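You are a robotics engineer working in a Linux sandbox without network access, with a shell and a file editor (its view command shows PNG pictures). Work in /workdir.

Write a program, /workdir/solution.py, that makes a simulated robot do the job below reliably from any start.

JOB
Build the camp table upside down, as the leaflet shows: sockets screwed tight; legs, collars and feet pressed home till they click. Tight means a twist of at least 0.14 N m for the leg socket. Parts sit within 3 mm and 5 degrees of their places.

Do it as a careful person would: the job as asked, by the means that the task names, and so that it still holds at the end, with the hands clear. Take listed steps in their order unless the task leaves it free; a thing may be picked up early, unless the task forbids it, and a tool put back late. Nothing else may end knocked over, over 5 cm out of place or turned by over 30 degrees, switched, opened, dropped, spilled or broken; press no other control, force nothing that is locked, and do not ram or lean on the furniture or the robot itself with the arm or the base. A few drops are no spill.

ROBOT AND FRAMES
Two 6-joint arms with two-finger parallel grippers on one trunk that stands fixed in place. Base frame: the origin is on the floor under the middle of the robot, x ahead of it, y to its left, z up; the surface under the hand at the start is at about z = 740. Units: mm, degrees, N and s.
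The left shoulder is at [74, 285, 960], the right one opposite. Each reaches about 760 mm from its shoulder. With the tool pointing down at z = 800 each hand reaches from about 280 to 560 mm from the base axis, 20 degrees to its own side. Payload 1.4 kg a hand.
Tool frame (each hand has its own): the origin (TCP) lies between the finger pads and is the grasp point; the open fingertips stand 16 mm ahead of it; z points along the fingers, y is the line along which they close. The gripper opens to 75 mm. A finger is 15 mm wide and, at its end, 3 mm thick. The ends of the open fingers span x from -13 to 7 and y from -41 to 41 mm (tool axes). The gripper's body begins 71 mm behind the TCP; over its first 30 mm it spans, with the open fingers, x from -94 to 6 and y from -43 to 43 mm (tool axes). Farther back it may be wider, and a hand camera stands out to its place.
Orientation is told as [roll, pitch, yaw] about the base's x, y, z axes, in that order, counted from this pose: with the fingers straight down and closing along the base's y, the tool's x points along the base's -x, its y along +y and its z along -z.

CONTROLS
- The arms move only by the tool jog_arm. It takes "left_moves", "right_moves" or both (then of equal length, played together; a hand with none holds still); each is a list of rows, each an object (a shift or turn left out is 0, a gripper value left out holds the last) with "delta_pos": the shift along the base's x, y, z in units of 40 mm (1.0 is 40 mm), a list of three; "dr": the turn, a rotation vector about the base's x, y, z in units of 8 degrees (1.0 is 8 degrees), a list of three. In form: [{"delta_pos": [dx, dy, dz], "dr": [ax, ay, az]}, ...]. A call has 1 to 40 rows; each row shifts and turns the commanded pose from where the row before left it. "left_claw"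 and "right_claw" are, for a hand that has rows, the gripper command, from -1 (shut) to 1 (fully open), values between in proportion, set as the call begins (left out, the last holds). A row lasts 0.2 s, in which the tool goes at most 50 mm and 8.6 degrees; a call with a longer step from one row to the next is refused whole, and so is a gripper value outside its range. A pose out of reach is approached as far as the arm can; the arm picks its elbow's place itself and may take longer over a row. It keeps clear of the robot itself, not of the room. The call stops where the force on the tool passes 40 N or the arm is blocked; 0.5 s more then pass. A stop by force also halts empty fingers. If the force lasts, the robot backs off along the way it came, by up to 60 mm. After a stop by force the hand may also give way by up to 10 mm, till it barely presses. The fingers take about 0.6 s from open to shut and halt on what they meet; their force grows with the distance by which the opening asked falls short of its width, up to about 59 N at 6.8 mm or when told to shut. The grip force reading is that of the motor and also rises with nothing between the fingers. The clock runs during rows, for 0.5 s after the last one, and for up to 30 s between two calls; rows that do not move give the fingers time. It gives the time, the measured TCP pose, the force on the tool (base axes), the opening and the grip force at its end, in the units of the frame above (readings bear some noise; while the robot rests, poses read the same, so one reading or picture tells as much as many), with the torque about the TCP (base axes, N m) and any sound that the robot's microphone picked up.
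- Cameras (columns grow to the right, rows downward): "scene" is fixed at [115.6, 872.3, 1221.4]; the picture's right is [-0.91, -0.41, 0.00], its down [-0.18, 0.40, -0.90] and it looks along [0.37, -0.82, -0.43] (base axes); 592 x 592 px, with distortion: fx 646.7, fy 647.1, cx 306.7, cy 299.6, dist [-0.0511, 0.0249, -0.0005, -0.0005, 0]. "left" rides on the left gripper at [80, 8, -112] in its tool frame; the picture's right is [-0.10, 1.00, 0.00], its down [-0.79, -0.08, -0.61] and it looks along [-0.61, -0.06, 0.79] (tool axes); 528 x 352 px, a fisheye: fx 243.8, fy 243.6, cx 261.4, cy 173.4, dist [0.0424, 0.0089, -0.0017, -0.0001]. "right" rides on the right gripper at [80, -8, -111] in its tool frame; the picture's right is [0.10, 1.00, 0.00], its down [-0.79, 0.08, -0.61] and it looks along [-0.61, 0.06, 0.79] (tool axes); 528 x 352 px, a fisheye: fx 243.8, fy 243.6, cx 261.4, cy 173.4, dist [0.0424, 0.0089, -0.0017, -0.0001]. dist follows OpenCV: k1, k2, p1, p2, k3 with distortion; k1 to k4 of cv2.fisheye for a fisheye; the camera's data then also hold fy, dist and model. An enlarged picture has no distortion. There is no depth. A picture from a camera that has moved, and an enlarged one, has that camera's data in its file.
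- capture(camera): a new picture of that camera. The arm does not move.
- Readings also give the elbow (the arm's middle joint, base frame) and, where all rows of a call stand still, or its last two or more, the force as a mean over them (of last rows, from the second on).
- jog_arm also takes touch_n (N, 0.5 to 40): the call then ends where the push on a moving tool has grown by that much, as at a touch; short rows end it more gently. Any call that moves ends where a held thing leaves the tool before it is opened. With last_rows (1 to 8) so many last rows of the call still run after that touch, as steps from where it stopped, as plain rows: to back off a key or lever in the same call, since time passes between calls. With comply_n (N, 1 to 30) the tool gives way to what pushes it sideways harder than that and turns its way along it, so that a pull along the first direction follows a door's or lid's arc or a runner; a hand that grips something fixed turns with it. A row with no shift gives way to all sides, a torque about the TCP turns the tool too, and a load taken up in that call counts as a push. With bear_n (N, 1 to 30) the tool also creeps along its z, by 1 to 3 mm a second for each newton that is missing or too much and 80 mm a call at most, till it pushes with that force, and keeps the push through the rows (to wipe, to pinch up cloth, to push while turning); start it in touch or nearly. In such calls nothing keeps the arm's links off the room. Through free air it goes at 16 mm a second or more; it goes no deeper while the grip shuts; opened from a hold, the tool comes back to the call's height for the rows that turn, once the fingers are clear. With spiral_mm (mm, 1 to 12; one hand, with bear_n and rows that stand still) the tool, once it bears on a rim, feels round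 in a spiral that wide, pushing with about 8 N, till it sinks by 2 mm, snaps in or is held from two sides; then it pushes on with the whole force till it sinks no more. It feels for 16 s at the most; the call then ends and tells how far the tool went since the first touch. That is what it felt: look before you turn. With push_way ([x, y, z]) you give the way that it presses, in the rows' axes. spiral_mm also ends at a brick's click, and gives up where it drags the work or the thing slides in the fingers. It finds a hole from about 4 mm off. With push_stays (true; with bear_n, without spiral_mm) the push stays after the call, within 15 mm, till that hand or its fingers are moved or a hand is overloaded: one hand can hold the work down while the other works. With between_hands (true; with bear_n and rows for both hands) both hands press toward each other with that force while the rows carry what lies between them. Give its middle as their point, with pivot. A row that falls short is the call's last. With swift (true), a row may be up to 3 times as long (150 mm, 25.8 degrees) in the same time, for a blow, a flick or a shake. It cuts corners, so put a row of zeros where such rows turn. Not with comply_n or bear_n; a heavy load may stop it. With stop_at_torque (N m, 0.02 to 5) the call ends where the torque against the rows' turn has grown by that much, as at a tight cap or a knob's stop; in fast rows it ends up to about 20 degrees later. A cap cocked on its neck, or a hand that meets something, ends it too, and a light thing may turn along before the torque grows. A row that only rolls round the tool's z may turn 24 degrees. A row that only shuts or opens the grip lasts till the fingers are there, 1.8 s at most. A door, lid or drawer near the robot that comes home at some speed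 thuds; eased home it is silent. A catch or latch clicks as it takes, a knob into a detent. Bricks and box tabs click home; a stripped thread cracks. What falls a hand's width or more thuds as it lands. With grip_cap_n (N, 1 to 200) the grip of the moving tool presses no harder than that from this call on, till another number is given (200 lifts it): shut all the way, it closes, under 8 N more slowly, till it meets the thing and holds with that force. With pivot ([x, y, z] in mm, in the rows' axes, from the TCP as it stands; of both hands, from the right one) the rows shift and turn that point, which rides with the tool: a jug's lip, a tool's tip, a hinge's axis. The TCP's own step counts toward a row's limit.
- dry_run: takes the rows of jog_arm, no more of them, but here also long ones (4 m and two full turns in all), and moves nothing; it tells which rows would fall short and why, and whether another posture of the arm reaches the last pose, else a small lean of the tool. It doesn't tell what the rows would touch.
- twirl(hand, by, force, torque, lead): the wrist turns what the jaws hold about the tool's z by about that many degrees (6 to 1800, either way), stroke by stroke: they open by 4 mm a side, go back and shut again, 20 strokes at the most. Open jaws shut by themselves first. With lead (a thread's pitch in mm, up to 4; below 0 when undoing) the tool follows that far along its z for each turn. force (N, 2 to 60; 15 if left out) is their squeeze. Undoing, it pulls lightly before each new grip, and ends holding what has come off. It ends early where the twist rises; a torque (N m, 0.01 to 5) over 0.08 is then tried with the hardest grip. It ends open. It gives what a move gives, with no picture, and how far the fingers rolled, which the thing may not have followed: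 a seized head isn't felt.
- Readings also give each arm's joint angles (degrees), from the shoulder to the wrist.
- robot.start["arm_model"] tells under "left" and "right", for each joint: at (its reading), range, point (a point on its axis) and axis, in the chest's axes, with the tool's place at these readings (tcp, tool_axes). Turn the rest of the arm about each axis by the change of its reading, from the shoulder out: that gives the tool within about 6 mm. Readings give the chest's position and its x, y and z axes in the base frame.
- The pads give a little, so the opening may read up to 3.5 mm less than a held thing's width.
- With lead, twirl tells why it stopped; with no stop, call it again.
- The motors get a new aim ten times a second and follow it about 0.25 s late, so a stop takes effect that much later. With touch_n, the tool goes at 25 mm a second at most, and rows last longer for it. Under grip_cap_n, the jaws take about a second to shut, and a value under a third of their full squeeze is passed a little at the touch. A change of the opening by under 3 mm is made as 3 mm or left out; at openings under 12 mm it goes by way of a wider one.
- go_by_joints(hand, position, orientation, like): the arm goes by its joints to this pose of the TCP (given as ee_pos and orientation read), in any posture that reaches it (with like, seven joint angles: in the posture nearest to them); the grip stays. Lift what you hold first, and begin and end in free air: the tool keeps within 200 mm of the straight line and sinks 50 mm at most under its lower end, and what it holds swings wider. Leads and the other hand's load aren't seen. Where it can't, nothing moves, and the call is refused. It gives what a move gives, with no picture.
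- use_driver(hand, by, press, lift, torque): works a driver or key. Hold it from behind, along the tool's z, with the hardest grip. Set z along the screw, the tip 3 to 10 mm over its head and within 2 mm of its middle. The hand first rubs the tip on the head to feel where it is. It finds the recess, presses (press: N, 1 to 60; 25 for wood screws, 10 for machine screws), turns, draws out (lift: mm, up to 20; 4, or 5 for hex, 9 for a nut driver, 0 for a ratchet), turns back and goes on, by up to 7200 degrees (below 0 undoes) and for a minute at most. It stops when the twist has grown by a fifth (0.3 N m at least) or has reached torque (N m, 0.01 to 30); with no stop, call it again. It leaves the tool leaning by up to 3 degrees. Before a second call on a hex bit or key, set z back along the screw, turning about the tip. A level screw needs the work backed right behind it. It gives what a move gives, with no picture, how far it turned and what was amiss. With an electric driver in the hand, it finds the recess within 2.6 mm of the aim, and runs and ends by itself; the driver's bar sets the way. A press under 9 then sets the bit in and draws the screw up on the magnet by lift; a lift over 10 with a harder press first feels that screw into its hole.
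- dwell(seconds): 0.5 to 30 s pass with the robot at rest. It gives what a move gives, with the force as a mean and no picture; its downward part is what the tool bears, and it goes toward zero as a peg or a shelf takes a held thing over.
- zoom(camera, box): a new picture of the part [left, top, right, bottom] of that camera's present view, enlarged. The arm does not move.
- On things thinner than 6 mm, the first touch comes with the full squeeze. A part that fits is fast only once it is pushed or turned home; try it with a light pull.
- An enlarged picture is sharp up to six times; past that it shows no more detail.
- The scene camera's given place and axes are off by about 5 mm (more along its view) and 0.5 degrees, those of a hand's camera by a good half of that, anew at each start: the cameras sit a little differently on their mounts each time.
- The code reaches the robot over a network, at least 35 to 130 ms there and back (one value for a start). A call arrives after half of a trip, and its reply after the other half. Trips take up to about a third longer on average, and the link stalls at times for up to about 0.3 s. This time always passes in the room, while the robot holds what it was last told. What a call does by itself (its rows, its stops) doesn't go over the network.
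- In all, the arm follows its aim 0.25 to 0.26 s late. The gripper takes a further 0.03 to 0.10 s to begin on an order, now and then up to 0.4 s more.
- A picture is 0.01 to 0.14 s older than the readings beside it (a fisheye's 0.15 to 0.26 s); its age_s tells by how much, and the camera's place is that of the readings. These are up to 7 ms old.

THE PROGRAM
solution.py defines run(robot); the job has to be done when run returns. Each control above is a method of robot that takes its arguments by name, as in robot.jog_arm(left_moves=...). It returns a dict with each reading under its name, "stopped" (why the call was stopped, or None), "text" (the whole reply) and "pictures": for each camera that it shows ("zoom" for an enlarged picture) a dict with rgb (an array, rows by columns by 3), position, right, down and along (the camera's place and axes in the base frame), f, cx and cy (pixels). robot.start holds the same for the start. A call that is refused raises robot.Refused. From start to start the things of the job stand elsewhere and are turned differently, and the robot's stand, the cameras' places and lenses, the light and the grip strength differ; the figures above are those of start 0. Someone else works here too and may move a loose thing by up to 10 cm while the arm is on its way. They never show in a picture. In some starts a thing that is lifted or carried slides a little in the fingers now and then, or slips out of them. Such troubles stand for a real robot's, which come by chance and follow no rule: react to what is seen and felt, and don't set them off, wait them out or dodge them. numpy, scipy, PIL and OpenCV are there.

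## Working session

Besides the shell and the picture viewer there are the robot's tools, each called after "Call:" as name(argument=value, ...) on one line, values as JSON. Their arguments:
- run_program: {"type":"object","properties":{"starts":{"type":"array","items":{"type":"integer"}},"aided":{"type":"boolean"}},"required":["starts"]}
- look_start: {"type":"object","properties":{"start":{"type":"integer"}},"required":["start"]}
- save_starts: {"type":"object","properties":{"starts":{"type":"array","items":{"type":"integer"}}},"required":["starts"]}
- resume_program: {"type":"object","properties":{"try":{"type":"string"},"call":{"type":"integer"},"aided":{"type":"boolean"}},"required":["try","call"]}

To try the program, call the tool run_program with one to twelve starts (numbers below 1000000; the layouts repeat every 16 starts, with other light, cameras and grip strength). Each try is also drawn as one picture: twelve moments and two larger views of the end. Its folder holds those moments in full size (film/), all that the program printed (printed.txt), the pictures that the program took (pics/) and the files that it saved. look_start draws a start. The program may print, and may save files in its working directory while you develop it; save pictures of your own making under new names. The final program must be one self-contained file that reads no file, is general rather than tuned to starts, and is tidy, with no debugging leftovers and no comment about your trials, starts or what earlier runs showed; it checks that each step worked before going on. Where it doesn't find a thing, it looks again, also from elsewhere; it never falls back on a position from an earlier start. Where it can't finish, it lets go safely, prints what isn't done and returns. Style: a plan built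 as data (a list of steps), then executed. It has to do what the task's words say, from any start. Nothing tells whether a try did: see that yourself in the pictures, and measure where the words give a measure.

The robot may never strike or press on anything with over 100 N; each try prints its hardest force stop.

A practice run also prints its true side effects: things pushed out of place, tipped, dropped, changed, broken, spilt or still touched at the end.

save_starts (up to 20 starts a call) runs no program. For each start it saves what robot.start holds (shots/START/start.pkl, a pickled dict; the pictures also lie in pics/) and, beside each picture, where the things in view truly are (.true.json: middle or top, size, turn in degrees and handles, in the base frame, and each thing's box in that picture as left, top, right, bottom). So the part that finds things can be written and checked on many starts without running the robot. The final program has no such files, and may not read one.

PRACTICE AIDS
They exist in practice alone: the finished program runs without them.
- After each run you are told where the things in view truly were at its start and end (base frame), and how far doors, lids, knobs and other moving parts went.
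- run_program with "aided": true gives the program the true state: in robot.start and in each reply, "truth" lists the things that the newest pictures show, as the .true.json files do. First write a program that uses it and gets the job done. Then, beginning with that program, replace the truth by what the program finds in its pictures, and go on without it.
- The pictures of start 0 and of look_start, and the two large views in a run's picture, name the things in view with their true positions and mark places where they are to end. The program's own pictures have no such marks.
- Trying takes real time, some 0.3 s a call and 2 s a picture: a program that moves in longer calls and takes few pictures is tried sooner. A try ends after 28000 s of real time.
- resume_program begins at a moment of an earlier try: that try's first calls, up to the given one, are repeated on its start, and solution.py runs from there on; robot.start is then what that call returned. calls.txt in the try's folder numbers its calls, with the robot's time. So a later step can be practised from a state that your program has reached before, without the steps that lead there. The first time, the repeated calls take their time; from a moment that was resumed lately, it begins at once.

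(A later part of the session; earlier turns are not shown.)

```bash
cd /workdir; cat dev/tail.py; cat dev/lib.py; cat dev/base.py; cat dev/o; ls runs; df -h /workdir | tail -1
```

```text
# ================= dev harness
import sys,os,pickle,time,traceback,inspect as _insp
from PIL import Image
np.set_printoptions(precision=1,suppress=True,linewidth=200)
_NAMES={'leg socket':'socket','lock collar':'collar','rubber foot':'foot','table leg':'leg','long brace':'long brace','short brace':'short brace'}
class _Cap(BaseException): pass
class _R:
    def __init__(s,r): s.r=r;s.start=r.start;s.n=0;s.clock=0;s.truth=r.start.get('truth');s.pics=0
    def __getattr__(s,k):
        f=getattr(s.r,k)
        if k=='Refused': return f
        def g(**a):
            if s.n>2400 or time.process_time()>800: raise _Cap()
            s.n+=1;o=f(**a);k=='jog_arm' and _jog(s,a,o);s.clock=o.get('clock',s.clock);s.pics+=k in('zoom','capture')
            if o.get('truth'): s.truth=o['truth']
            return o
        return g
_G={}
def _jog(s,a,o):
    for h in HANDS:
        if h+'_moves' not in a: continue
        c=_G.setdefault('cmd',{}).get(h)
        if c is None: c=read_pose(o,h)
        else:
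            for r in a[h+'_moves']: c=nudged(c,np.r_[np.multiply(r.get('dr',[0,0,0]),8),np.multiply(r.get('delta_pos',[0,0,0]),40)])
        if o['stopped']: c=read_pose(o,h)
        _G['cmd'][h]=c;fr=[x.function for x in _insp.stack(0)[2:7] if x.function not in('g','play','_play2')]
        open('jog.txt','a').write(f"{s.n} {h} {fr[0]} {len(a[h+'_moves'])} "+' '.join(f'{x:.2f}' for x in np.r_[backward(h,c),backward(h,read_pose(o,h))])+'\n')
def _dump(tag,*a):
    def slim(v):
        if isinstance(v,list): return [slim(x) for x in v]
        if isinstance(v,View): return ('view',cv2.imencode('.png',v.rgb,[cv2.IMWRITE_PNG_COMPRESSION,1])[1],np.packbits(v.hidden),v.lens,v.frame,v.slack)
        return v
    _G['j']=_G.get('j',0)+1;os.makedirs('dump',exist_ok=True);pickle.dump([slim(x) for x in a],open(f"dump/{_G['r'].n:04d}_{_G['j']}_{tag.replace(' ','')}.pkl",'wb'))
def _log(*a): _G['f'].write(f"[{_G['r'].n} {_G['r'].clock:.0f}] "+'  '*_G.get('d',0)+' '.join(str(x) for x in a)+'\n')
def _fmt(x):
    if isinstance(x,Part): return f'<{x.kind} {x.base} {x.slot}>'
    if isinstance(x,Arm): return x.hand
    if isinstance(x,Stance): return f'S{x.frame[:3,3]}t{angle(x.frame[:3,2],UP):.0f}'
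    if isinstance(x,Move): return f'M({x.hand} ga{angle(x.pick[:3,2],-UP):.0f}{"+-"[int(x.grasp.frame[0,2]<0)]} w{x.grasp.width} {x.grasp.frame[:3,3]} {_fmt(x.target)})'
    if isinstance(x,np.ndarray): return str(x[:3,3]) if x.shape==(4,4) else str(x) if x.size<8 else '..'
    if isinstance(x,(list,tuple)): return '['+' '.join(map(_fmt,x[:6]))+']'
    if isinstance(x,float): return f'{x:.2f}'
    if isinstance(x,View): return 'view'
    if isinstance(x,Fit): return f'fit q{x.quality:.2f}'
    if isinstance(x,Step): return f'{x.kind}/{x.slot}'
    return str(x)[:90]
def _trace(cls,name):
    f=getattr(cls,name)
    def g(self,*a,**k):
        _log(name,*map(_fmt,a));_G['d']=_G.get('d',0)+1
        try:
            o=f(self,*a,**k)
            if o is not None and not isinstance(o,(Arm,tuple)): _log('=',_fmt(o))
            return o
        except Setback as e:
            if not getattr(e,'said',0): _log('SETBACK',e);e.said=1
            raise
        finally: _G['d']-=1
    setattr(cls,name,g)
def _pic(v,lines,tag):
    im=np.clip(v.rgb*(150/max(np.percentile(v.rgb,80),40)),0,255).astype(np.uint8)
    cs,_=cv2.findContours(v.hidden,cv2.RETR_LIST,cv2.CHAIN_APPROX_NONE);cv2.drawContours(im,cs,-1,(255,255,0),1)
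    for l in lines:
        for u in v.project(l.points): cv2.circle(im,(int(round(u[0])),int(round(u[1]))),1,(255,0,0),-1)
    os.makedirs('dbg',exist_ok=True);Image.fromarray(im).save(f"dbg/{_G['r'].n:04d}_{tag.replace(' ','')}.jpg",quality=88)
_fit=fit_shape
def fit_shape(views,pieces,frame,cov,pivot=(0,0,0),*a,**k):
    f=_fit(views,pieces,frame,cov,pivot,*a,**k);kind=next((n for n,s in SHAPES.items() if s.pieces is pieces),'x');who=sys._getframe(1+(sys._getframe(1).f_code.co_name=='best_fit')).f_code.co_name
    if any(fr.function=='identify' for fr in _insp.stack(0)[1:6]): return f
    if any(fr.function=='refit' for fr in _insp.stack(0)[1:5]): return f
    _dump(who+'_'+kind,views,kind,frame,cov,pivot)
    _log('fit',kind,carry(f.frame,pivot),f'tilt {angle(f.frame[:3,2],UP):.1f} q{f.quality:.2f} n{len(f.matched)} moved',twist_between(frame@shift(*pivot),f.frame@shift(*pivot)))
    if who in('gauge',): _log('  sd',np.sqrt(np.diag(f.covariance))*10,'eyes',*[(v.frame[:3,3]-f.frame[:3,3]).round() for v in views])
    _G['i']=_G.get('i',0)+1
    for k,v in enumerate(views): _pic(v,[silhouette(v,pieces,f.frame)],f"{who}_{kind}_{_G['i']}_{k}")
    return f
_ident=identify
def identify(world,view,point,kinds):
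    kind,f=_ident(world,view,point,kinds);_log('identify',point,kinds,'->',kind,carry(f.frame,SHAPES[kind].middle),f'tilt {angle(f.frame[:3,2],UP):.0f} q{f.quality:.2f}')
    _pic(view,[silhouette(view,SHAPES[kind].pieces,f.frame)],'id_'+kind);return kind,f
_refit=refit
def refit(world,view,part):
    F=world.frame(part);f=_refit(world,view,part);k=part.kind;m=shift(*SHAPES[k].middle)
    _log('refit',k,carry(f.frame,SHAPES[k].middle),f'tilt {angle(f.frame[:3,2],UP):.1f} q{f.quality:.2f} v{shown(view,k,f.frame):.1f} moved',twist_between(F@m,f.frame@m))
    _dump('refit_'+k,view,k,F,copy.deepcopy(vars(world.belief)),part.slot);_pic(view,[silhouette(view,SHAPES[k].pieces,f.frame)],'refit_'+k);return f
_route=route
def route(world,part,goals):
    t=time.process_time();m=_route(world,part,goals);_log('route',part.kind,world.middle(part),_fmt(m),f'{time.process_time()-t:.0f}s');return m
_obs=Belief.observe
def _observe(self,view,hand,joints,fixed=()):
    rel=lambda:inverse(self.top)@self.tool(hand,joints);a=rel();b4=copy.deepcopy(vars(self));s4=self.state;o=_obs(self,view,hand,joints)
    if self.state is s4: o=f'IGNORED {o}' and (_log('obs ignored'),_dump('obs',view,b4,hand,joints),_pic(view,[straight_edges(view,self.top,rim_runs(TOP_HALF,14,TOP_THICK,'green'),5)],'obs'),o)[-1]
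    _log('obs',hand[0],'zoom' if fixed else '',o,'tool/top moved',twist_between(a,rel()),'top',self.value('top'),'board',self.value('board'))
    if fixed or not o: _pic(view,[silhouette(view,p,self.top@pl) for p,pl in fixed]+[straight_edges(view,self.top,rim_runs(TOP_HALF,14,TOP_THICK,'green'),5)],'obs')
    return o
Belief.observe=_observe
_play=Arm.play
def _play2(self,aims,rest=1,**o):
    try: _play(self,aims,rest,**o)
    finally:
        r=self.reply;h=self.hand;who=sys._getframe(1).f_code.co_name
        extra=[l for l in r['text'].split('\n') if not l.startswith(('left_','right_','chest','clock')) and l.strip() and 'joints allow' not in l and 'stops so far' not in l]
        F=np.array(r[h+'_force'])
        if who not in('settle','slide','follow') or extra or norm(F)>6:
            _log('.',who,self.tool[:3,3],'lag',twist_between(self.reading,self.aim),'F',F,'Mz',r[h+'_moment'][2],'w',r[h+'_grip_width'],*[e[:330] for e in extra])
Arm.play=_play2
for _n,_f in list(vars(Builder).items()):
    if callable(_f) and _n[0]!='_' and not _insp.isgeneratorfunction(_f) and _n not in('other','watch','look','close_up','missing','part_at','goals','drive','park','travel','hold_of','back_off','nearer_arm','attempt','left_on','carry_out','build'): _trace(Builder,_n)
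for _n in('lower','seek','press','drag'): _trace(Arm,_n)
def _save(b,name):
    st={k:v for k,v in vars(b).items() if k not in('link','arms','world','belief')};st['reply_']=b.link.reply
    st['n_']=_G['r'].n;st['k_']=_G.get('k',0)
    pickle.dump((vars(b.belief),[vars(p) for p in b.world.parts],st,{h:{k:v for k,v in vars(a).items() if k not in('link','belief','grasp')} for h,a in b.arms.items()},_G['start']),open(f'{name}.pkl','wb'));_log('CHECKPOINT',name,'pics',_G['r'].pics,'cpu',round(time.process_time()))
_perform=Builder.perform
def _perform2(self,step):
    _G['k']=k=PLAN.index(step)
    _G['c']=c=_G.get('c',-1)+1;_save(self,f'cp{c:02d}')
    return _perform(self,step)
Builder.perform=_perform2
_run=run
def run(robot):
    _G['f']=sys.stdout=open('out.txt','w',buffering=1);r=_G['r']=_R(robot);_G['start']={k:v for k,v in robot.start.items() if k!='truth'}
    try:
        if not RESUME: _run(r)
        else:
            bel,parts,st,arms,start=pickle.load(open(RESUME,'rb'));r.start=_G['start']=start;b=Builder(r);vars(b.belief).update(bel);b.world.parts=[p for p in b.world.parts if p.kind in('cup','stud') and not any(q['kind']=='cup' for q in parts)]+[Part(**p) for p in parts];vars(b).update(st)
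            for h in HANDS: vars(b.arms[h]).update({k:v for k,v in arms[h].items() if k in('aim','lead')})
            b.link.reply={**st.get('reply_',{}),**robot.start}
            r.n=st.get('n_',0)
            b.build([s for s in PLAN[:UNTIL] if not getattr(b.world.fitted(s.kind,s.slot),'done',0)])
            if not UNTIL: b.finish(PLAN)
            _save(b,'cp99')
    except _Cap: _log('CAPPED')
    except Exception: _log('CRASH',''.join(traceback.format_exc().splitlines(True)[-9:]))
    _log('END pics',r.pics,'cpu',round(time.process_time()))
def _attempt(self,action,*a):
    try: action(*a)
    except Setback as e: _log('FAILED',getattr(action,'__name__',''),*map(_fmt,a),e);return False
    except Exception:
        _log('CRASH',''.join(traceback.format_exc().splitlines(True)[-9:]));return False
    return True
Builder.attempt=_attempt
ATTEMPTS=4
import glob,os
_src=os.environ.get('SRC','/workdir/src')
for _f in sorted(glob.glob(_src+'/[a-z]_*.py')): exec(compile(open(_f).read(),_f,'exec'),globals())
np.set_printoptions(precision=2,suppress=True,linewidth=170)

import pickle
def undump(p):
    def fat(v):
        if isinstance(v,list): return [fat(x) for x in v]
        if isinstance(v,tuple) and len(v) and isinstance(v[0],str) and v[0]=='view':
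            rgb=cv2.imdecode(v[1],1);w=View(dict(v[3],rgb=rgb),v[4]);w.hidden=np.unpackbits(v[2])[:w.hidden.size].reshape(w.hidden.shape).copy();w.slack=v[5];return w
        return v
    return fat(pickle.load(open(p,'rb')))
def draw(v,lines,path=None):
    from PIL import Image
    im=np.clip(v.rgb*(150/max(np.percentile(v.rgb,80),40)),0,255).astype(np.uint8)
    cs,_=cv2.findContours(v.hidden,cv2.RETR_LIST,cv2.CHAIN_APPROX_NONE);cv2.drawContours(im,cs,-1,(255,255,0),1)
    for l in lines:
        for u in v.project(l.points): cv2.circle(im,(int(round(u[0])),int(round(u[1]))),1,(255,0,0),-1)
    if path: Image.fromarray(im).save(path)
    return im
class _Fake:
    def __init__(s,start): s.start=start
def load(cp):
    bel,parts,st,arms,start=pickle.load(open('/workdir/runs/'+cp,'rb'));b=Builder(_Fake(start));vars(b.belief).update(bel);b.world.parts=[Part(**p) for p in parts];vars(b).update(st)
    b.link.reply=st.get('reply_',start)
    return b
def setq(b,h,q):
    T=forward(h,np.array(q,float));a=b.link;a.reply=dict(a.reply)
    a.reply[h+'_ee_pos']=T[:3,3];a.reply[h+'_orientation']=Rotation.from_matrix(T[:3,:3]@np.diag([-1.,1,-1])).as_euler('xyz',degrees=True)
exec(open('/workdir/dev/lib.py').read())
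import sys,json,glob,time
KIT={0:(435,50),1:(435,100),2:(535,0),3:(485,0),4:(535,100),5:(435,200),6:(485,50),7:(535,-50),8:(485,50),9:(385,100),10:(485,50),11:(435,0),12:(535,-50),13:(385,0),14:(385,50),15:(435,50)}
NAMES={'leg socket':'socket','lock collar':'collar','rubber foot':'foot','table leg':'leg','long brace':'long brace','short brace':'short brace'}
def truth_frame(t):
    k=NAMES[t['name']]
    return k,pose(at=t['centre'])@spin(UP,t['yaw']-90*(k not in('long brace','short brace')))@spin(EY,t['tilt'])@shift(*-SHAPES[k].middle)
def fake(s):
    d=pickle.load(open(f'/workdir/shots/{s}/start.pkl','rb'));b=Builder(_Fake(d));b.belief.begin(np.array([0,*KIT[s%16],751.]));W=b.world;seen={}
    for h in HANDS: setq(b,h,PARKED[h])
    for f in glob.glob(f'/workdir/shots/{s}/pics/*.true.json'):
        for t in json.load(open(f))['things']:
            if NAMES[t['name']] in('socket','collar','foot'): seen[tuple(t['centre'])]=truth_frame(t)
    for k,F in seen.values(): p=Part(k,'board',None);W.put(p,F);W.parts.append(p)
    return b
def desc(b,m):
    g=m.grasp.frame;F=m.target.frame;_,tool=Stance(b.world,m.target.part,F,supports=m.target.supports,force=m.target.force,choices=[m.grasp]).best(m.hand)
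    f=f" Fmax {MOST_LAG/lag(m.hand,backward(m.hand,tool),1):.0f}" if m.target.force else ''
    return f"{m.hand[0]} pt{angle(m.pick[:3,2],-UP):.0f} ga{angle(g[:3,2],-UP):.0f} w{m.grasp.width:.0f} > {F[:3,3].round(0).astype(int).tolist()} t{angle(F[:3,2],UP):.0f}{f};"
def restore(s,state):
    d=pickle.load(open(f'/workdir/shots/{s%16}/start.pkl','rb'));b=Builder(_Fake(d));bel,parts,reply=state
    vars(b.belief).update(bel);b.world.parts=[Part(**p) for p in parts];b.link.reply={**d,**reply};return b
def truths(s):
    out=[]
    for f in glob.glob(f'/workdir/shots/{s%16}/pics/*.true.json'):
        for t in json.load(open(f))['things']:
            if NAMES[t['name']] in('socket','collar','foot'): out.append((NAMES[t['name']],tuple(np.array(t['centre'])-[*KIT[s%16],751]),t['tilt']))
    return sorted(set(out))
#!/bin/bash
# usage: o run [from] [to] [all]
f=/workdir/runs/$1/out.txt
awk -v a=${2:-0} -v b=${3:-999999} '{n=substr($1,2)+0; if($1 ~ /^\[/) cur=n; if(cur>=a && cur<=b) print}' $f | { if [ -z "$4" ]; then grep -v -e ' obs ' -e ' \. ' -e 'relocate' -e 'measure_hold' -e 'hover ' -e '  = ' -e ' release' -e 'survey \[' -e 'inspect '; else cat; fi; } | sed -e 's/  */ /g' | cut -c1-${W:-190}
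027_start16
027_start17
027_start18
027_start19
027_start20
027_start21
027_start24
027_start25
027_start27
027_start28
027_start29
027_start30
028_start32
028_start33
028_start34
028_start35
028_start36
028_start37
028_start38
028_start39
028_start40
028_start41
028_start42
028_start43
029_start0
029_start11
030_start44
030_start45
030_start46
030_start47
030_start48
030_start49
030_start50
030_start51
030_start52
030_start53
030_start54
030_start55
/dev/vda        252G  9.2G   73G  12% /
```

```bash
cd /workdir; grep -n -e identify -e 'inspect' -e CHECK -e 'survey' runs/030_start48/out.txt | sed -e 's/  */ /g' | cut -c1-170 | head -130; ls runs/030_start48; ls runs/030_start48/pics | head -20; ls runs/030_start48/pics | wc -l
```

```text
18:[30 48] survey {'socket': 4, 'leg': 4, 'long brace': 2, 'short brace': 2, 'collar': 4, 'foot': 4}
20:[32 51] inspect right view None
21:[33 51] identify [ 246.1 -132.3 755.5] ['socket', 'foot'] -> foot [ 227.3 -115.4 751.5] tilt 85 q0.44
22:[34 51] identify [ 616.8 -301.7 755.5] ['socket', 'foot'] -> foot [ 642.5 -304.3 751.5] tilt 85 q0.86
23:[35 51] identify [ 377.9 -220.6 755.5] ['socket', 'foot'] -> socket [ 373.9 -223.9 765.7] tilt 96 q0.95
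24:[36 51] identify [ 512.6 -284.4 755.5] ['socket', 'foot'] -> foot [ 517.1 -283.2 763. ] tilt 1 q0.76
25:[37 51] identify [ 469.4 -163.7 755.5] ['socket', 'foot'] -> foot [ 469.3 -157.5 763. ] tilt 1 q0.80
26:[38 51] identify [ 487.7 -328.5 755.5] ['socket', 'foot'] -> foot [ 491.2 -332.4 763. ] tilt 1 q0.87
27:[39 51] identify [246.3 -80.2 755.5] ['socket', 'foot'] -> foot [232.1 -86.8 751.5] tilt 85 q0.36
28:[40 51] identify [246. -39.4 755.5] ['socket', 'foot'] -> foot [234.8 -68.3 751.5] tilt 85 q0.33
29:[41 51] identify [ 450. -223.2 755.5] ['socket', 'foot'] -> foot [ 443.9 -220.2 762.9] tilt 180 q0.50
30:[42 51] identify [ 645.3 -225.2 755.5] ['socket', 'foot'] -> foot [ 642.1 -209.9 751.5] tilt 86 q0.69
31:[43 51] identify [ 544.8 -286.3 755.5] ['socket', 'foot'] -> foot [ 516.9 -282.9 763. ] tilt 1 q0.75
32:[44 51] identify [ 377.9 -160.5 755.5] ['collar'] -> collar [ 378. -160.6 757.6] tilt 0 q0.70
33:[45 51] identify [ 503.4 -107.5 755.5] ['socket', 'foot'] -> socket [ 514.9 -103.1 771.6] tilt 96 q0.31
36:[47 106] inspect right view None
37:[48 106] identify [ 465.6 -161.9 755.5] ['socket', 'foot'] -> foot [ 467. -158.8 762.9] tilt 0 q0.96
38:[49 106] identify [ 560.5 -418.9 755.5] ['socket', 'foot'] -> foot [ 573.2 -419.2 752. ] tilt 1 q0.96
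39:[50 106] identify [ 518.1 -396. 755.5] ['socket', 'foot'] -> socket [ 518.6 -400.3 754.7] tilt 97 q0.85
40:[51 106] identify [ 511.2 -288.3 755.5] ['socket', 'foot'] -> foot [ 514.6 -283.8 762.9] tilt 0 q0.85
41:[52 106] identify [ 341.1 -388.2 755.5] ['socket', 'foot'] -> socket [ 338.1 -374.1 761.4] tilt 70 q0.82
42:[53 106] identify [ 443.2 -218.2 755.5] ['collar'] -> collar [ 442.5 -219.9 757.5] tilt 0 q0.63
43:[54 106] identify [ 392.3 -332.5 755.5] ['socket', 'foot'] -> foot [ 391.9 -330.1 762.9] tilt 180 q0.55
44:[55 106] identify [ 443.8 -315.3 755.5] ['socket', 'foot'] -> foot [ 445.1 -314.7 762.9] tilt 180 q0.53
45:[56 106] identify [ 446.8 -313.3 755.5] ['collar'] -> collar [ 445.7 -313.7 757.5] tilt 0 q0.58
46:[57 106] identify [ 439.2 -367.5 755.5] ['socket', 'foot'] -> foot [ 479.9 -338.6 765.3] tilt 17 q0.66
47:[58 106] identify [ 393.4 -328. 755.5] ['collar'] -> collar [ 392.6 -328.8 757.6] tilt 0 q0.35
48:[59 106] identify [ 396.3 -549.7 755.5] ['socket', 'foot'] -> foot [ 404.2 -555.3 751.5] tilt 85 q0.26
49:[60 106] identify [ 341. -550.8 755.5] ['socket', 'foot'] -> foot [ 363.6 -552.5 751.5] tilt 85 q0.34
50:[61 106] identify [ 389.2 -463.8 755.5] ['socket', 'foot'] -> socket [ 420.2 -464.1 754.6] tilt 96 q0.00
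51:[62 106] identify [ 473.1 -370.5 755.5] ['socket', 'foot'] -> foot [ 512.8 -406.9 751.5] tilt 86 q0.53
52:[63 106] identify [ 420.9 -549.5 755.5] ['socket', 'foot'] -> foot [ 453.2 -552.5 751.5] tilt 86 q0.25
53:[64 106] identify [ 329.8 -446.3 755.5] ['socket', 'foot'] -> foot [ 329.9 -415.5 751.5] tilt 85 q0.11
56:[66 150] inspect right view None
57:[67 150] identify [ 357.9 -215.5 755.4] ['socket', 'foot'] -> foot [ 358.2 -228.3 762.4] tilt 85 q0.75
58:[68 150] identify [325.3 -69.8 755.4] ['socket', 'foot'] -> socket [331.7 -92.7 782.2] tilt 40 q0.45
59:[69 150] identify [ 452.6 -166. 755.4] ['socket', 'foot'] -> foot [ 464.3 -159.7 762.7] tilt 180 q0.84
60:[70 150] identify [254.3 -25.2 755.4] ['socket', 'foot'] -> foot [227. -35.7 751.3] tilt 85 q0.37
61:[71 150] identify [323.3 -30.4 755.4] ['socket', 'foot'] -> socket [329.3 -67.3 771.4] tilt 96 q0.19
64:[73 179] inspect right view None
65:[74 179] identify [ 623.9 -282.6 755.4] ['socket', 'foot'] -> foot [ 636.1 -282.8 751.4] tilt 86 q0.75
66:[75 179] identify [ 512.1 -289.1 755.4] ['socket', 'foot'] -> foot [ 515.3 -283.5 762.9] tilt 1 q0.81
67:[76 179] identify [ 549.6 -353.4 755.4] ['socket', 'foot'] -> foot [ 568.9 -349.5 762.4] tilt 85 q0.57
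68:[77 179] identify [ 547.1 -293.5 755.4] ['socket', 'foot'] -> foot [ 551.5 -276.4 762.4] tilt 85 q0.71
69:[78 179] identify [ 542.9 -424.4 755.4] ['socket', 'foot'] -> foot [ 574.1 -418.4 751.9] tilt 1 q0.99
70:[79 179] identify [ 529.4 -367.1 755.4] ['socket', 'foot'] -> foot [ 518.6 -394.3 751.4] tilt 85 q0.67
71:[80 179] identify [ 550.6 -236.4 755.4] ['socket', 'foot'] -> foot [ 550.6 -217.5 762.4] tilt 85 q0.55
72:[81 179] identify [ 582.8 -362.4 755.4] ['socket', 'foot'] -> foot [ 569.9 -349.4 762.4] tilt 85 q0.55
75:[83 205] inspect right view None
76:[84 205] identify [ 628.7 -277.8 755.5] ['socket', 'foot'] -> foot [ 636.7 -285.6 751.5] tilt 86 q0.90
77:[85 205] identify [ 652.3 -231.8 755.5] ['socket', 'foot'] -> foot [ 652.9 -203. 752. ] tilt 179 q0.45
78:[86 205] identify [ 585.2 -343.1 755.5] ['socket', 'foot'] -> foot [ 574.8 -339.2 762.5] tilt 85 q0.49
81:[88 216] inspect right view None
82:[89 216] identify [ 394.6 -329.6 755.5] ['collar'] -> collar [ 394. -330.8 757.5] tilt 0 q0.68
83:[90 216] identify [ 444.4 -315.7 755.5] ['collar'] -> collar [ 447.5 -315.5 757.5] tilt 0 q0.80
84:[91 216] identify [ 322.4 -367.4 755.5] ['socket', 'foot'] -> foot [ 337.8 -392.9 751.5] tilt 85 q0.49
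85:[92 216] identify [ 425. -318.1 755.5] ['socket', 'foot'] -> foot [ 446.3 -315.1 762.8] tilt 180 q0.43
86:[93 216] identify [ 392.1 -255.4 755.5] ['socket', 'foot'] -> foot [ 359.9 -232.3 762.4] tilt 85 q0.82
87:[94 216] identify [ 335.8 -551.4 755.5] ['socket', 'foot'] -> foot [ 315.9 -546.3 751.5] tilt 85 q0.22
88:[95 216] identify [ 275.4 -334.5 755.5] ['socket', 'foot'] -> foot [ 297. -348.8 762.5] tilt 86 q0.44
89:[96 216] identify [ 331. -105.6 755.5] ['socket', 'foot'] -> socket [332.5 -90.2 771.6] tilt 96 q0.36
92:[98 241] inspect right view [ 517.1 -283.2 763. ]
93:[99 241] identify [ 617.7 -296.6 755.6] ['socket', 'foot'] -> socket [ 630.8 -295.9 754.7] tilt 96 q0.82
94:[100 241] identify [ 247.8 -207.6 755.6] ['socket', 'foot'] -> foot [ 230.9 -192.1 752. ] tilt 179 q0.47
95:[101 241] identify [ 427.9 -361.1 755.6] ['socket', 'foot'] -> foot [ 424.7 -349.8 762.6] tilt 85 q0.40
96:[102 241] identify [ 248.7 -320.9 755.6] ['socket', 'foot'] -> foot [ 237.2 -301.8 751.6] tilt 85 q0.52
97:[103 241] identify [ 248.5 -288. 755.6] ['socket', 'foot'] -> foot [ 237.1 -301.6 751.6] tilt 85 q0.49
98:[104 241] identify [ 516.4 -295.3 755.6] ['socket', 'foot'] -> foot [ 515.4 -285.9 763. ] tilt 0 q0.76
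99:[105 241] identify [ 547.8 -293.9 755.6] ['socket', 'foot'] -> foot [ 549.6 -277.4 763. ] tilt 0 q0.67
100:[106 241] identify [ 549.8 -357.8 755.6] ['socket', 'foot'] -> foot [ 550.9 -332.5 762.6] tilt 85 q0.63
101:[107 241] identify [ 623.4 -548.3 755.6] ['socket', 'foot'] -> foot [ 626.2 -578.6 751.6] tilt 85 q0.35
102:[108 241] identify [ 389.3 -325.2 755.6] ['collar'] -> collar [ 393.7 -331.9 757.6] tilt 0 q0.81
103:[109 241] identify [ 529.8 -365.6 755.6] ['socket', 'foot'] -> socket [ 520.2 -402.2 754.7] tilt 97 q0.90
104:[110 241] identify [ 708.8 -347.9 755.6] ['socket', 'foot'] -> foot [ 727.9 -358.8 751.9] tilt 0 q0.11
107:[112 282] inspect right view [ 516.9 -282.9 763. ]
108:[113 282] identify [ 617.9 -296.2 755.6] ['socket', 'foot'] -> socket [ 630.7 -295. 754.7] tilt 96 q0.82
109:[114 282] identify [ 248.1 -185.2 755.6] ['socket', 'foot'] -> foot [ 231. -170.5 752. ] tilt 179 q0.46
110:[115 282] identify [ 423.6 -361.5 755.6] ['socket', 'foot'] -> foot [ 415.5 -349.4 762.5] tilt 85 q0.46
111:[116 282] identify [ 248.5 -292. 755.6] ['socket', 'foot'] -> foot [ 237.6 -302.6 751.6] tilt 85 q0.54
112:[117 282] identify [ 516.9 -293.5 755.6] ['socket', 'foot'] -> foot [ 515.4 -285.6 762.9] tilt 0 q0.75
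113:[118 282] identify [ 547.6 -295.2 755.6] ['socket', 'foot'] -> foot [ 549. -277. 762.9] tilt 0 q0.68
114:[119 282] identify [ 549.2 -356.4 755.6] ['socket', 'foot'] -> foot [ 554.2 -348.5 762.5] tilt 86 q0.57
115:[120 282] identify [ 622.2 -548.5 755.6] ['socket', 'foot'] -> foot [ 611.9 -546.1 751.5] tilt 85 q0.33
116:[121 282] identify [ 518.4 -367. 755.6] ['socket', 'foot'] -> socket [ 520.5 -402. 754.7] tilt 97 q0.93
117:[122 282] identify [ 709.2 -347.9 755.6] ['socket', 'foot'] -> foot [ 727.9 -359.3 751.9] tilt 0 q0.11
120:[124 324] inspect right view [ 642.1 -209.9 751.5]
121:[125 324] identify [ 612.6 -303.9 756. ] ['socket', 'foot'] -> foot [ 636.9 -303.5 751.9] tilt 85 q0.81
122:[126 324] identify [ 741.2 -223.5 756. ] ['socket', 'foot'] -> foot [ 786.8 -214.3 752.3] tilt 180 q0.48
123:[127 324] identify [ 692.3 -226.6 756. ] ['socket', 'foot'] -> foot [ 697.1 -214.5 751.9] tilt 85 q0.43
124:[128 324] identify [ 646.4 -227.9 756. ] ['socket', 'foot'] -> foot [ 648.5 -200. 751.9] tilt 85 q0.57
125:[129 324] identify [ 602.6 -251.8 756. ] ['socket', 'foot'] -> foot [ 575.9 -258.2 762.9] tilt 85 q0.45
128:[131 343] inspect right view [ 394. -330.8 757.5]
129:[132 343] identify [ 512.5 -290.7 755.9] ['socket', 'foot'] -> foot [ 516.4 -285.9 763.3] tilt 0 q0.88
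130:[133 343] identify [ 637.5 -278.6 755.9] ['socket', 'foot'] -> socket [ 632.1 -295.3 755.1] tilt 97 q0.73
131:[134 343] identify [ 394.9 -333.5 755.9] ['socket', 'foot'] -> foot [ 394.4 -333. 763.4] tilt 179 q0.61
132:[135 343] identify [ 247. -392.8 755.9] ['socket', 'foot'] -> foot [ 231.6 -417.8 751.9] tilt 85 q0.60
133:[136 343] identify [ 551.2 -351.4 755.9] ['socket', 'foot'] -> foot [ 554.9 -334.5 763.3] tilt 180 q0.64
134:[137 343] identify [ 248.6 -535.6 755.9] ['socket', 'foot'] -> foot [ 262.8 -551.5 751.9] tilt 85 q0.39
135:[138 343] identify [ 249.8 -549.7 755.9] ['socket', 'foot'] -> foot [ 260.8 -583.7 751.9] tilt 85 q0.43
136:[139 343] identify [ 248.4 -501.7 755.9] ['socket', 'foot'] -> foot [ 232.3 -540.8 752.4] tilt 180 q0.35
137:[140 343] identify [ 247.5 -443.6 755.9] ['socket', 'foot'] -> foot [ 236.6 -417.8 751.9] tilt 85 q0.67
138:[141 343] identify [ 545.9 -294.4 755.9] ['socket', 'foot'] -> foot [ 517.5 -285.7 763.4] tilt 0 q0.85
139:[142 343] identify [ 453.3 -376.2 755.9] ['socket', 'foot'] -> foot [ 469. -356.6 762.9] tilt 85 q0.35
140:[143 343] identify [ 551.7 -237.8 755.9] ['socket', 'foot'] -> foot [ 552.9 -219.4 763.3] tilt 180 q0.57
141:[144 343] identify [ 367. -371. 755.9] ['socket', 'foot'] -> socket [ 341.2 -389.1 764.9] tilt 21 q0.73
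142:[145 343] identify [ 485.2 -412.4 755.9] ['socket', 'foot'] -> foot [ 512.3 -407. 751.9] tilt 86 q0.73
143:[146 343] identify [ 382.2 -412.9 755.9] ['socket', 'foot'] -> foot [ 382.5 -379.3 751.9] tilt 85 q0.25
144:[147 343] identify [ 478.3 -344.6 755.9] ['socket', 'foot'] -> foot [ 491.1 -338.2 763.3] tilt 180 q0.70
145:[148 343] identify [ 395. -331.5 755.9] ['collar'] -> collar [ 395. -331.9 758. ] tilt 0 q0.38
146:[149 343] identify [ 550.7 -183.5 755.9] ['socket', 'foot'] -> foot [ 548.8 -163.5 762.9] tilt 85 q0.69
147:[150 343] identify [ 288. -363.4 755.9] ['socket', 'foot'] -> foot [ 302.9 -356.9 763.9] tilt 80 q0.41
148:[151 343] identify [ 584.6 -359.6 755.9] ['socket', 'foot'] -> foot [ 574.3 -348.6 762.9] tilt 86 q0.65
149:[152 343] identify [ 314. -369.3 755.9] ['socket', 'foot'] -> socket [ 343.2 -380.1 764.5] tilt 96 q0.47
150:[153 343] identify [ 285.4 -550.4 755.9] ['socket', 'foot'] -> foot [ 267.8 -557.4 751.9] tilt 86 q0.37
151:[154 343] identify [ 617.6 -216.6 755.9] ['socket', 'foot'] -> socket [ 596.4 -209. 765.5] tilt 96 q0.53
154:[156 464] inspect right view None
155:[157 464] identify [ 333.6 -401.5 755.9] ['socket', 'foot'] -> socket [ 339.8 -376.8 765.9] tilt 96 q0.57
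156:[158 464] identify [ 316.3 -371. 755.9] ['socket', 'foot'] -> foot [ 332.6 -391.5 752.2] tilt 180 q0.56
157:[159 464] identify [ 445.9 -373.5 755.9] ['socket', 'foot'] -> socket [ 443.6 -356.8 766. ] tilt 96 q0.73
158:[160 464] identify [ 416.6 -418.3 755.9] ['socket', 'foot'] -> foot [ 426.5 -383.6 751.8] tilt 86 q0.26
159:[161 464] identify [ 279.2 -518.5 755.9] ['socket', 'foot'] -> socket [ 257.8 -498.8 755. ] tilt 96 q0.17
160:[162 464] identify [ 274.2 -433. 755.9] ['socket', 'foot'] -> foot [ 242.5 -415.2 752.2] tilt 0 q0.20
161:[163 464] identify [ 332.8 -448.2 755.9] ['socket', 'foot'] -> foot [ 339.7 -414.1 751.8] tilt 85 q0.29
162:[164 464] identify [ 251.9 -449.6 755.9] ['socket', 'foot'] -> foot [ 230.9 -468.4 751.9] tilt 85 q0.62
163:[165 464] identify [ 277.1 -307.9 755.9] ['socket', 'foot'] -> socket [ 263.6 -327.4 755. ] tilt 96 q0.23
166:[168 496] inspect left view None
167:[169 496] identify [433.8 259.4 756. ] ['socket', 'foot'] -> foot [484.3 272.3 763. ] tilt 86 q0.35
168:[170 496] identify [459.4 259.8 756. ] ['socket', 'foot'] -> foot [505. 266.4 763. ] tilt 86 q0.44
169:[171 496] identify [405.8 259.1 756. ] ['socket', 'foot'] -> foot [376.9 261.4 763. ] tilt 85 q0.34
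170:[172 496] identify [384.6 257.6 756. ] ['socket', 'foot'] -> foot [357.9 261.8 763. ] tilt 85 q0.55
calls.txt
dbg
dump
film
film.png
jog.txt
out.txt
pics
printed.txt
solution.py
000_left.json
000_left.png
000_right.json
000_right.png
000_scene.json
000_scene.png
001_scene.json
001_scene.png
002_left.json
002_left.png
003_right.json
003_right.png
007_left.json
007_left.png
008_zoom.json
008_zoom.png
011_left.json
011_left.png
012_zoom.json
012_zoom.png
478
```

```bash
cd /workdir; cat src/e_arm.py; cat src/d_belief.py
```

```text
# ---------------------------------------------------------------- driving an arm and its camera

OPEN, BACK_OFF, MOST_LAG = 75.0, 36.0, 88.0


def read_pose(reply, hand):
    turn = Rotation.from_euler("xyz", reply[hand + "_orientation"], degrees=True).as_matrix()
    return pose(turn @ np.diag([-1.0, 1.0, -1.0]), reply[hand + "_ee_pos"])


def between(start, end, count):
    twist = twist_between(start, end)
    return [nudged(start, twist * k / count) for k in range(1, count + 1)]


class Link:
    """The robot, its newest readings, and how many clicks it has heard."""

    def __init__(self, robot):
        self.robot, self.reply, self.clicks = robot, robot.start, 0

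    def call(self, control, **arguments):
        try:
            reply = getattr(self.robot, control)(**arguments)
        except self.robot.Refused as refusal:
            raise Setback(f"{control} was refused: {refusal}") from refusal
        self.reply = {**self.reply, **reply}
        self.clicks += bool(re.search("heard:.*(click|snap)", reply["text"]))
        return reply


class Arm:
    """One arm. Its aim is the pose it would read if nothing pushed on it; its tool pose is the true one."""

    def __init__(self, link, hand, belief):
        self.link, self.hand, self.belief = link, hand, belief
        self.lens = link.reply["pictures"][hand]
        self.aim, self.lead, self.grasp = self.reading, np.zeros(6), None

    @property
    def reply(self):
        return self.link.reply

    @property
    def reading(self):
        return read_pose(self.reply, self.hand)

    @property
    def joints(self):
        return backward(self.hand, self.reading)

    @property
    def tool(self):
        return self.belief.tool(self.hand, self.joints)

    @property
    def width(self):
        return self.reply[self.hand + "_grip_width"]

    @property
    def holding(self):
        return 0.68 * self.grasp.width < self.width < self.grasp.width + 3

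    def play(self, aims, rest=1, **options):
        """Moves the aim through these poses, a row each; every joint is led by what its friction swallows."""
        rows, most = [], np.array([8.5, 49]) * (3 if options.get("swift") else 1)
        for aim in aims:
            for step in between(self.aim, aim, 1 + int(max(norm(twist_between(self.aim, aim).reshape(2, 3)) / (most - (0.8, 11))))):
                here, there = backward(self.hand, self.aim), backward(self.hand, step)
                lead = np.clip(self.lead + 6 * (there - here), -JOINT_FRICTION, JOINT_FRICTION)
                twist = (twist_between(self.aim, step) + twist_between(forward(self.hand, there), forward(self.hand, there + lead))
                         - twist_between(forward(self.hand, here), forward(self.hand, here + self.lead)))
                count = 1 + int(max(norm(twist.reshape(2, 3)) / most))
                rows += [{"delta_pos": (twist[3:] / 40 / count).tolist(), "dr": (twist[:3] / 8 / count).tolist()}] * count
                self.aim, self.lead = step, lead
        rows += [{}] * rest
        for first in range(0, len(rows), 40):
            if self.link.call("jog_arm", **{self.hand + "_moves": rows[first:first + 40]}, **options)["stopped"]:
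                self.aim, self.lead = self.reading, np.zeros(6)
                raise Stopped(f"the {self.hand} arm was stopped: {self.reply['stopped']}")

    def settle(self, goal, within):
        """Corrects for friction and sag till the readings show this pose, or backs off if it is held up."""
        wound = np.zeros(6)
        for turn in range(7):
            self.aim = self.reading
            error = twist_between(self.aim, goal)
            if (norm(error.reshape(2, 3)) < np.multiply((0.65, 1), within + 0.6 * max(0, turn - 2))).all():
                return
            stuck = norm(error[3:]) > 2.5 and wound[3:] @ unit(error[3:]) > max(8, 2 * norm(error[3:]))
            if stuck or error[5] < -1 and self.reply[self.hand + "_force"][2] > 6:
                self.play([nudged(self.aim, -wound)])
                self.aim = self.reading
                if norm(error[3:]) > within + 4:
                    raise Setback(f"something is in the {self.hand} hand's way")
                return
            self.play([nudged(self.aim, error * (0.7 if turn else 1))])
            wound += error * (0.7 if turn else 1)

    def follow(self, waypoints, pace):
        """Runs through joint angles, at so many mm a row."""
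        aims, here = [], self.joints
        for there in waypoints:
            samples = forward(self.hand, np.linspace(here, there, 21))
            steps = twist_between(samples[:-1], samples[1:])
            count = 1 + int(20 * max(norm(steps[:, :3]).max() / 7.4, norm(steps[:, 3:]).max() / pace))
            aims += list(forward(self.hand, np.linspace(here, there, count + 1)[1:]))
            here = there
        self.aim = self.reading
        self.play(aims)
        self.settle(aims[-1], 6.0)

    def reading_for(self, tool):
        joints = self.belief.joints_for(self.hand, tool)
        if np.min(joint_room(joints)) < -1:
            raise Setback(f"a pose is out of the {self.hand} arm's reach")
        return forward(self.hand, joints)

    def slide(self, tool, within=None, pace=10.0):
        """Moves the tool straight to a true pose, and settles there if a tolerance is given."""
        goal = self.reading_for(tool)
        twist = twist_between(self.aim, goal)
        self.play(between(self.aim, goal, 1 + int(max(norm(twist[:3]) / 5, norm(twist[3:]) / pace))))
        if within:
            self.settle(goal, within)

    def seek(self, tool, mouths, depth, covariance):
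        """Lets the held part feel its way, pressing lightly, into the openings that it touches at this pose.

        It feels farther where its place is less certain. A brace with one eye on is swung about that eye.
        """
        local, reach = carry(inverse(tool), mouths), np.linalg.cholesky(covariance + 0.6 * np.eye(2)) / 3.3
        bias, sunk = np.zeros(6), np.zeros(len(mouths))
        for k in range(13):
            aside = np.r_[max(0, k - 3) * reach @ RING[19 * k % len(RING)], 0]
            hinge, lever = mouths[sunk.argmax()], mouths[sunk.argmin()] - mouths[sunk.argmax()]
            goal = moved(tool, aside)
            if np.ptp(sunk) > 2.5:
                goal = swung(tool, hinge, np.degrees(2 * np.cross(lever, aside)[2] / (lever @ lever)))
            force = min(0.4 * k, 3.5 if sunk.min() > 2 else 1.6)
            self.play([self.pushing(moved(nudged(goal, bias), -3.5 * UP), force)])
            error, sunk = twist_between(self.tool, goal), (mouths - carry(self.tool, local))[:, 2]
            if sunk.min() > depth:
                self.play([self.reading_for(moved(nudged(tool, bias), -(error[5] + 1) * UP))])
                return True
            bias[:5] += np.clip(0.6 * error[:5], -2, 2) * (sunk.max() < 1.5)
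        return False

    def lower(self, tool, until, stride=8.0):
        """Goes gently down to a height above this pose, or till it is held up; returns the height reached."""
        aimed = self.aim[2, 3] - self.reading[2, 3] + self.tool[2, 3] - tool[2, 3]
        while True:
            height = self.tool[2, 3] - tool[2, 3]
            if height < until + 1 or height - aimed > 7 or aimed < until - 4:
                return height
            aimed -= np.clip(aimed - until + 1, 3, stride)
            self.slide(moved(tool, aimed * UP), pace=4)

    def ease(self):
        """Stops pushing."""
        self.play([self.reading])

    def pushing(self, tool, force, way=-UP):
        """The aim at which the tool, held up at this pose, pushes with a force, as far as it can."""
        joints = backward(self.hand, self.reading_for(tool))
        wound = wind_up(self.hand, joints, force * way)
        return forward(self.hand, joints + wound * min(1, MOST_LAG / max(lag(self.hand, joints, force), 1)))

    def drag(self, by):
        """Slides what the fingers hold along the table, with as much force as that takes; returns how far it went."""
        start = self.tool
        for force in np.arange(0, 6, 0.75):
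            if (self.tool - start)[:3, 3] @ unit(by) < norm(by) - 4:
                self.play(between(self.aim, self.pushing(moved(start, by), force, unit(by)), 3 if force else 12))
        self.ease()
        return (self.tool - start)[:3, 3] * (1, 1, 0)

    def press(self, seat, travel):
        """Pushes down harder and harder, then with a short run-up, till something clicks; returns whether it did."""
        def level(above):
            return moved(seat, UP * (self.tool[2, 3] - seat[2, 3] + above))

        clicks, most = self.link.clicks, min(30, MOST_LAG / lag(self.hand, self.joints, 1))
        with contextlib.suppress(Stopped):
            for force in np.linspace(0, most, 2 + int(most / 3))[1:]:
                if self.link.clicks == clicks:
                    self.play([self.pushing(level(0), force)])
        for run_up in (3, 5, 8, 11, 14):
            if self.link.clicks == clicks and self.holding and run_up + 5 < travel:
                with contextlib.suppress(Stopped):
                    self.ease()
                    self.slide(level(run_up + 3))
                    self.play([self.pushing(moved(seat, -min(2 * run_up, 16) * UP), 0.8 * most)], swift=True)
        return self.link.clicks > clicks

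    def grip(self, width, squeeze=200):
        self.play([], rest=3, grip_cap_n=squeeze, **{self.hand + "_claw": float(np.clip(2 * width / OPEN - 1, -1, 1))})

    def pinch(self, squeeze=200):
        self.grip(0, squeeze)
        if not self.holding:
            raise Setback(f"the {self.hand} fingers didn't close on the part as they should")

    def twist(self, tools):
        """Turns clockwise through these poses with fingers that may slip; returns the degrees turned."""
        before = self.tool
        try:
            self.play(self.reading_for(tools))
        except Stopped:
            if "left the tool" not in self.reply["stopped"]:
                raise
        return (10 - twist_between(before, self.tool)[2]) % 360 - 10

    def view(self, picture):
        view = View(picture, self.belief.camera(self.hand, self.joints))
        for vertices in hand_pieces(self.width + 1):
            view.hide(carry(self.tool, vertices), 1.5)
        return view

    def capture(self):
        return self.view(self.link.call("capture", camera=self.hand)["pictures"][self.hand])

    def zoom(self, points, margin=8):
        """An enlarged picture that shows these points."""
        camera = self.belief.camera(self.hand, self.joints)
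        pixels = lens_pixels(self.lens, carry(inverse(camera), points))
        least = max(45, 60 * self.lens["f"] / norm(np.mean(points, 0) - camera[:3, 3]))
        size = np.array(self.lens["rgb"].shape[1::-1])
        half = np.minimum(max(least, np.ptp(pixels, axis=0).max() / 2 + margin), size / 2)
        middle = np.clip((pixels.min(0) + pixels.max(0)) / 2, half, size - half)
        box = [int(value) for value in np.r_[middle - half, middle + half]]
        return self.view(self.link.call("zoom", camera=self.hand, box=box)["pictures"]["zoom"])

    def find_fingers(self):
        """Fits the open fingers in their own camera's picture, starting from its nominal seat."""
        tips = [("dark", vertices) for vertices in finger_pieces(self.width, FINGER[:3])]
        view = self.zoom(carry(self.tool, [(7, side * self.width / 2, z) for side in (-1, 1) for z in (16, -20)]))
        view.frame, view.hidden[:] = self.belief.seats[self.hand], 0
        return fit_shape([view], tips, np.eye(4), doubt(0.1, 3))
# ---------------------------------------------------------------- where hands, board and top truly are


def rim_runs(half, corner, height, material, eye=None):
    """The straight edges of a slab's outline; sides that face the eye count at their foot."""
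    runs = []
    for axis, sign in itertools.product((0, 1), (-1, 1)):
        outward, along = sign * np.eye(3)[axis], np.eye(3)[1 - axis] * (half[1 - axis] - corner)
        middle = outward * half[axis] + UP * (0 if eye is not None and eye @ outward > half[axis] else height)
        runs.append((middle - along, middle + along, outward, material))
    return runs


class Belief:
    """A Kalman filter over each arm's errors and the poses of the board and the table top.

    An arm's errors are: joint offsets, sag under weight, its mount, its camera's seat, and
    play in the joints, which only holds near the posture in which it was seen.
    """

    SPREADS = {"offset": [1.0, 1.5, 1.5, 2.0, 1.5, 2.0], "sag": [0.15, 0.3, 1.0, 1.0],
               "mount": [0.5, 0.8, 0.3, 5.0, 5.0, 4.0], "seat": [0.5, 0.5, 0.5, 4.0, 4.0, 5.0],
               "play": [0.08, 0.06, 0.06, 0.15, 0.15, 0.2]}
    PLAY_RANGE = 40.0

    def __init__(self, seats):
        self.seats, self.eyes = seats, dict(seats)
        self.last = {hand: np.zeros(6) for hand in HANDS}
        self.slots, self.spreads = {}, []
        entries = [((hand, name), values) for hand in HANDS for name, values in self.SPREADS.items()]
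        for key, values in entries + [("board", [0.4, 1.5, 1.5, 4.0]), ("top", [0.4, 1.5, 1.5])]:
            self.slots[key] = np.arange(len(values)) + len(self.spreads)
            self.spreads += values
        self.begin(np.zeros(4))

    def begin(self, top):
        """Starts afresh from a rough yaw and place of the top, which lies in the middle of the board."""
        self.state, self.covariance = np.zeros(len(self.spreads)), np.diag(np.square(self.spreads))
        self.state[self.slots["board"]], self.state[self.slots["top"]] = top, top[:3]
        both = np.r_[self.slots["board"][:3], self.slots["top"]]
        self.covariance[np.ix_(both, both)] += np.tile(np.diag(np.square([3.5, 18.0, 18.0])), (2, 2))

    def value(self, *key):
        return self.state[self.slots[key if len(key) > 1 else key[0]]]

    @property
    def board(self):
        return pose(at=self.value("board")[1:]) @ spin(UP, self.value("board")[0])

    @property
    def top(self):
        return pose(at=np.r_[self.value("top")[1:], self.value("board")[3]]) @ spin(UP, self.value("top")[0])

    def kept(self, hand, joints):
        return np.exp(-norm(joints - self.last[hand]) / self.PLAY_RANGE)

    def camera(self, hand, joints):
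        bent = joints + self.value(hand, "offset") + self.kept(hand, joints)[..., None] * self.value(hand, "play")
        bent[..., 1:5] += self.value(hand, "sag") * weight_torques(hand, joints)
        mount, seat = pose(at=MOUNT[hand]), self.value(hand, "seat")
        return (nudged(mount, self.value(hand, "mount")) @ inverse(mount) @ forward(hand, bent)
                @ self.seats[hand] @ pose(rotation(seat[:3]), seat[3:]))

    def tool(self, hand, joints):
        return self.camera(hand, joints) @ inverse(self.eyes[hand])

    def joints_for(self, hand, tool, rounds=4):
        """The joint readings at which the fingers truly are at these poses."""
        joints = backward(hand, tool)
        for _ in range(rounds):
            joints = backward(hand, tool @ inverse(self.tool(hand, joints)) @ forward(hand, joints))
        return joints

    def guess_joints(self, hand, tool):
        """The same within a few degrees, but quickly."""
        return backward(hand, tool) - self.value(hand, "offset")

    def loosen(self, key, spreads):
        """Notes that the board or the top may have been pushed."""
        slots = self.slots[key][:3]
        self.covariance[slots, slots] += np.square(spreads)

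    def drag_top(self, point, by):
        """Notes that the top was dragged by one point, which also swings it round behind that."""
        lever = (point - self.top[:3, 3]) * (1, 1, 0)
        turn = np.degrees(np.cross(lever, by)[2] / (lever @ lever + TOP_HALF @ TOP_HALF / 3))
        self.state[self.slots["top"]] += np.r_[turn, (swung(self.top, point, turn) - self.top)[:2, 3] + by[:2]]
        self.loosen("top", norm(by) * np.array([0.06, 0.15, 0.15]))

    def arrive(self, hand, joints):
        kept, slots = self.kept(hand, joints) * 0.97, self.slots[hand, "play"]
        self.state[slots] *= kept
        self.covariance[slots] *= kept
        self.covariance[:, slots] *= kept
        self.covariance[slots, slots] += (1 - kept**2) * np.square(self.SPREADS["play"])
        self.last[hand] = joints

    def sensitivity(self, hand, joints, camera):
        """How the camera's twist and the poses of board and top depend on the state."""
        _, points, axes = chain(hand, joints)
        by_joint = np.c_[axes, np.radians(np.cross(axes, camera[:3, 3] - points))].T
        out = np.zeros((13, len(self.state)))
        out[:6, self.slots[hand, "offset"]] = out[:6, self.slots[hand, "play"]] = by_joint
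        out[:6, self.slots[hand, "sag"]] = by_joint[:, 1:5] * weight_torques(hand, joints)
        by_mount = np.eye(6)
        by_mount[3:, :3] = np.radians(np.cross(np.eye(3), camera[:3, 3] - MOUNT[hand])).T
        out[:6, self.slots[hand, "mount"]] = by_mount
        out[:6, self.slots[hand, "seat"]] = np.kron(np.eye(2), camera[:3, :3])
        out[6:, np.r_[self.slots["board"], self.slots["top"]]] = np.eye(7)
        return out

    def observe(self, view, hand, joints):
        """Corrects the state from the outlines of the board and the top.

        Sets the view's pose. Returns False if the top is in good view but not where it should be.
        """
        self.arrive(hand, joints)
        camera, board, top = self.camera(hand, joints), self.board, self.top
        link = self.sensitivity(hand, joints, camera)
        prior = link @ self.covariance @ link.T + np.diag(np.square([0.04] * 3 + [0.15] * 3 + [0.03] + [0.15] * 3
                                                                    + [0.03, 0.1, 0.1]))
        on_top = []

        def outlines(x):
            view.frame = nudged(camera, x[:6])
            new_board, new_top = nudged(board, np.r_[0, 0, x[6:10]]), nudged(top, np.r_[0, 0, x[10:], x[9]])
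            eye = carry(inverse(new_top), view.frame[:3, 3])
            lines = [straight_edges(view, new_board, rim_runs(BOARD_HALF, 5, 0, "mat"), 8),
                     straight_edges(view, new_top, rim_runs(TOP_HALF, 14, TOP_THICK - 0.5, "green", eye), 5)]
            entries = []
            for k, line in enumerate(lines):
                slopes = np.zeros((len(line.points), 13))
                slopes[:, :6] = -line.slopes(view, view.frame[:3, 3])
                own = line.slopes(view, (new_top if k else new_board)[:3, 3])
                slopes[:, [10, 11, 12, 9] if k else [6, 7, 8, 9]] = own[:, 2:]
                entries.append((view, line, slopes))
            on_top[:] = [k > 0 for k, line in enumerate(lines) for _ in line.points]
            return entries

        seeds = range(4 if np.trace(prior[:3, :3]) > 2 else 1)
        fits = [(*align(outlines, prior, 1.0, seed=seed), np.array(on_top, bool)) for seed in seeds]
        x, final, matched, green = max(fits, key=lambda fit: fit[2].sum())
        view.frame = camera
        if len(matched) < 25 or matched.mean() < 0.3 or green.sum() > 30 and matched[green].mean() < 0.45:
            return green.sum() < 80
        gain = self.covariance @ link.T @ np.linalg.inv(prior)
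        self.state = self.state + gain @ x
        self.covariance = self.covariance - gain @ (prior - final) @ gain.T
        self.covariance = (self.covariance + self.covariance.T) / 2
        view.frame = nudged(camera, x[:6])
        return True


def find_top(views, height):
    """A rough yaw and place of the green top: the rectangle that best covers what looks green."""
    cell = 6.0
    xs, ys = np.arange(0, 1000, cell), np.arange(-700, 700, cell)
    ground = np.stack(np.broadcast_arrays(xs[:, None], ys[None], height + TOP_THICK), -1)
    votes = np.zeros(ground.shape[:2], np.float32)
    for view in views:
        pixels = view.project(ground)
        green = tint(view.sample(view.image, pixels), "green")
        votes += np.where(view.sample(view.hidden, pixels, 1) == 0, np.where(green > 0.9, 1, -0.7), 0)
    grid = np.stack(np.broadcast_arrays(np.arange(-36, 37)[:, None], np.arange(-36, 37)[None], 0), -1) * cell
    best = (0.0, None)
    for yaw in range(-45, 46, 3):
        inside = (np.abs(grid @ rotation(yaw * UP))[..., :2] < TOP_HALF).all(-1).astype(np.float32)
        merit = cv2.filter2D(votes, -1, inside / inside.sum(), borderType=cv2.BORDER_CONSTANT)
        i, j = np.unravel_index(merit.argmax(), merit.shape)
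        if merit[i, j] > best[0]:
            best = (merit[i, j], np.array([yaw, xs[i], ys[j], height], float))
    return best[1] if best[0] > 0.2 else None
```

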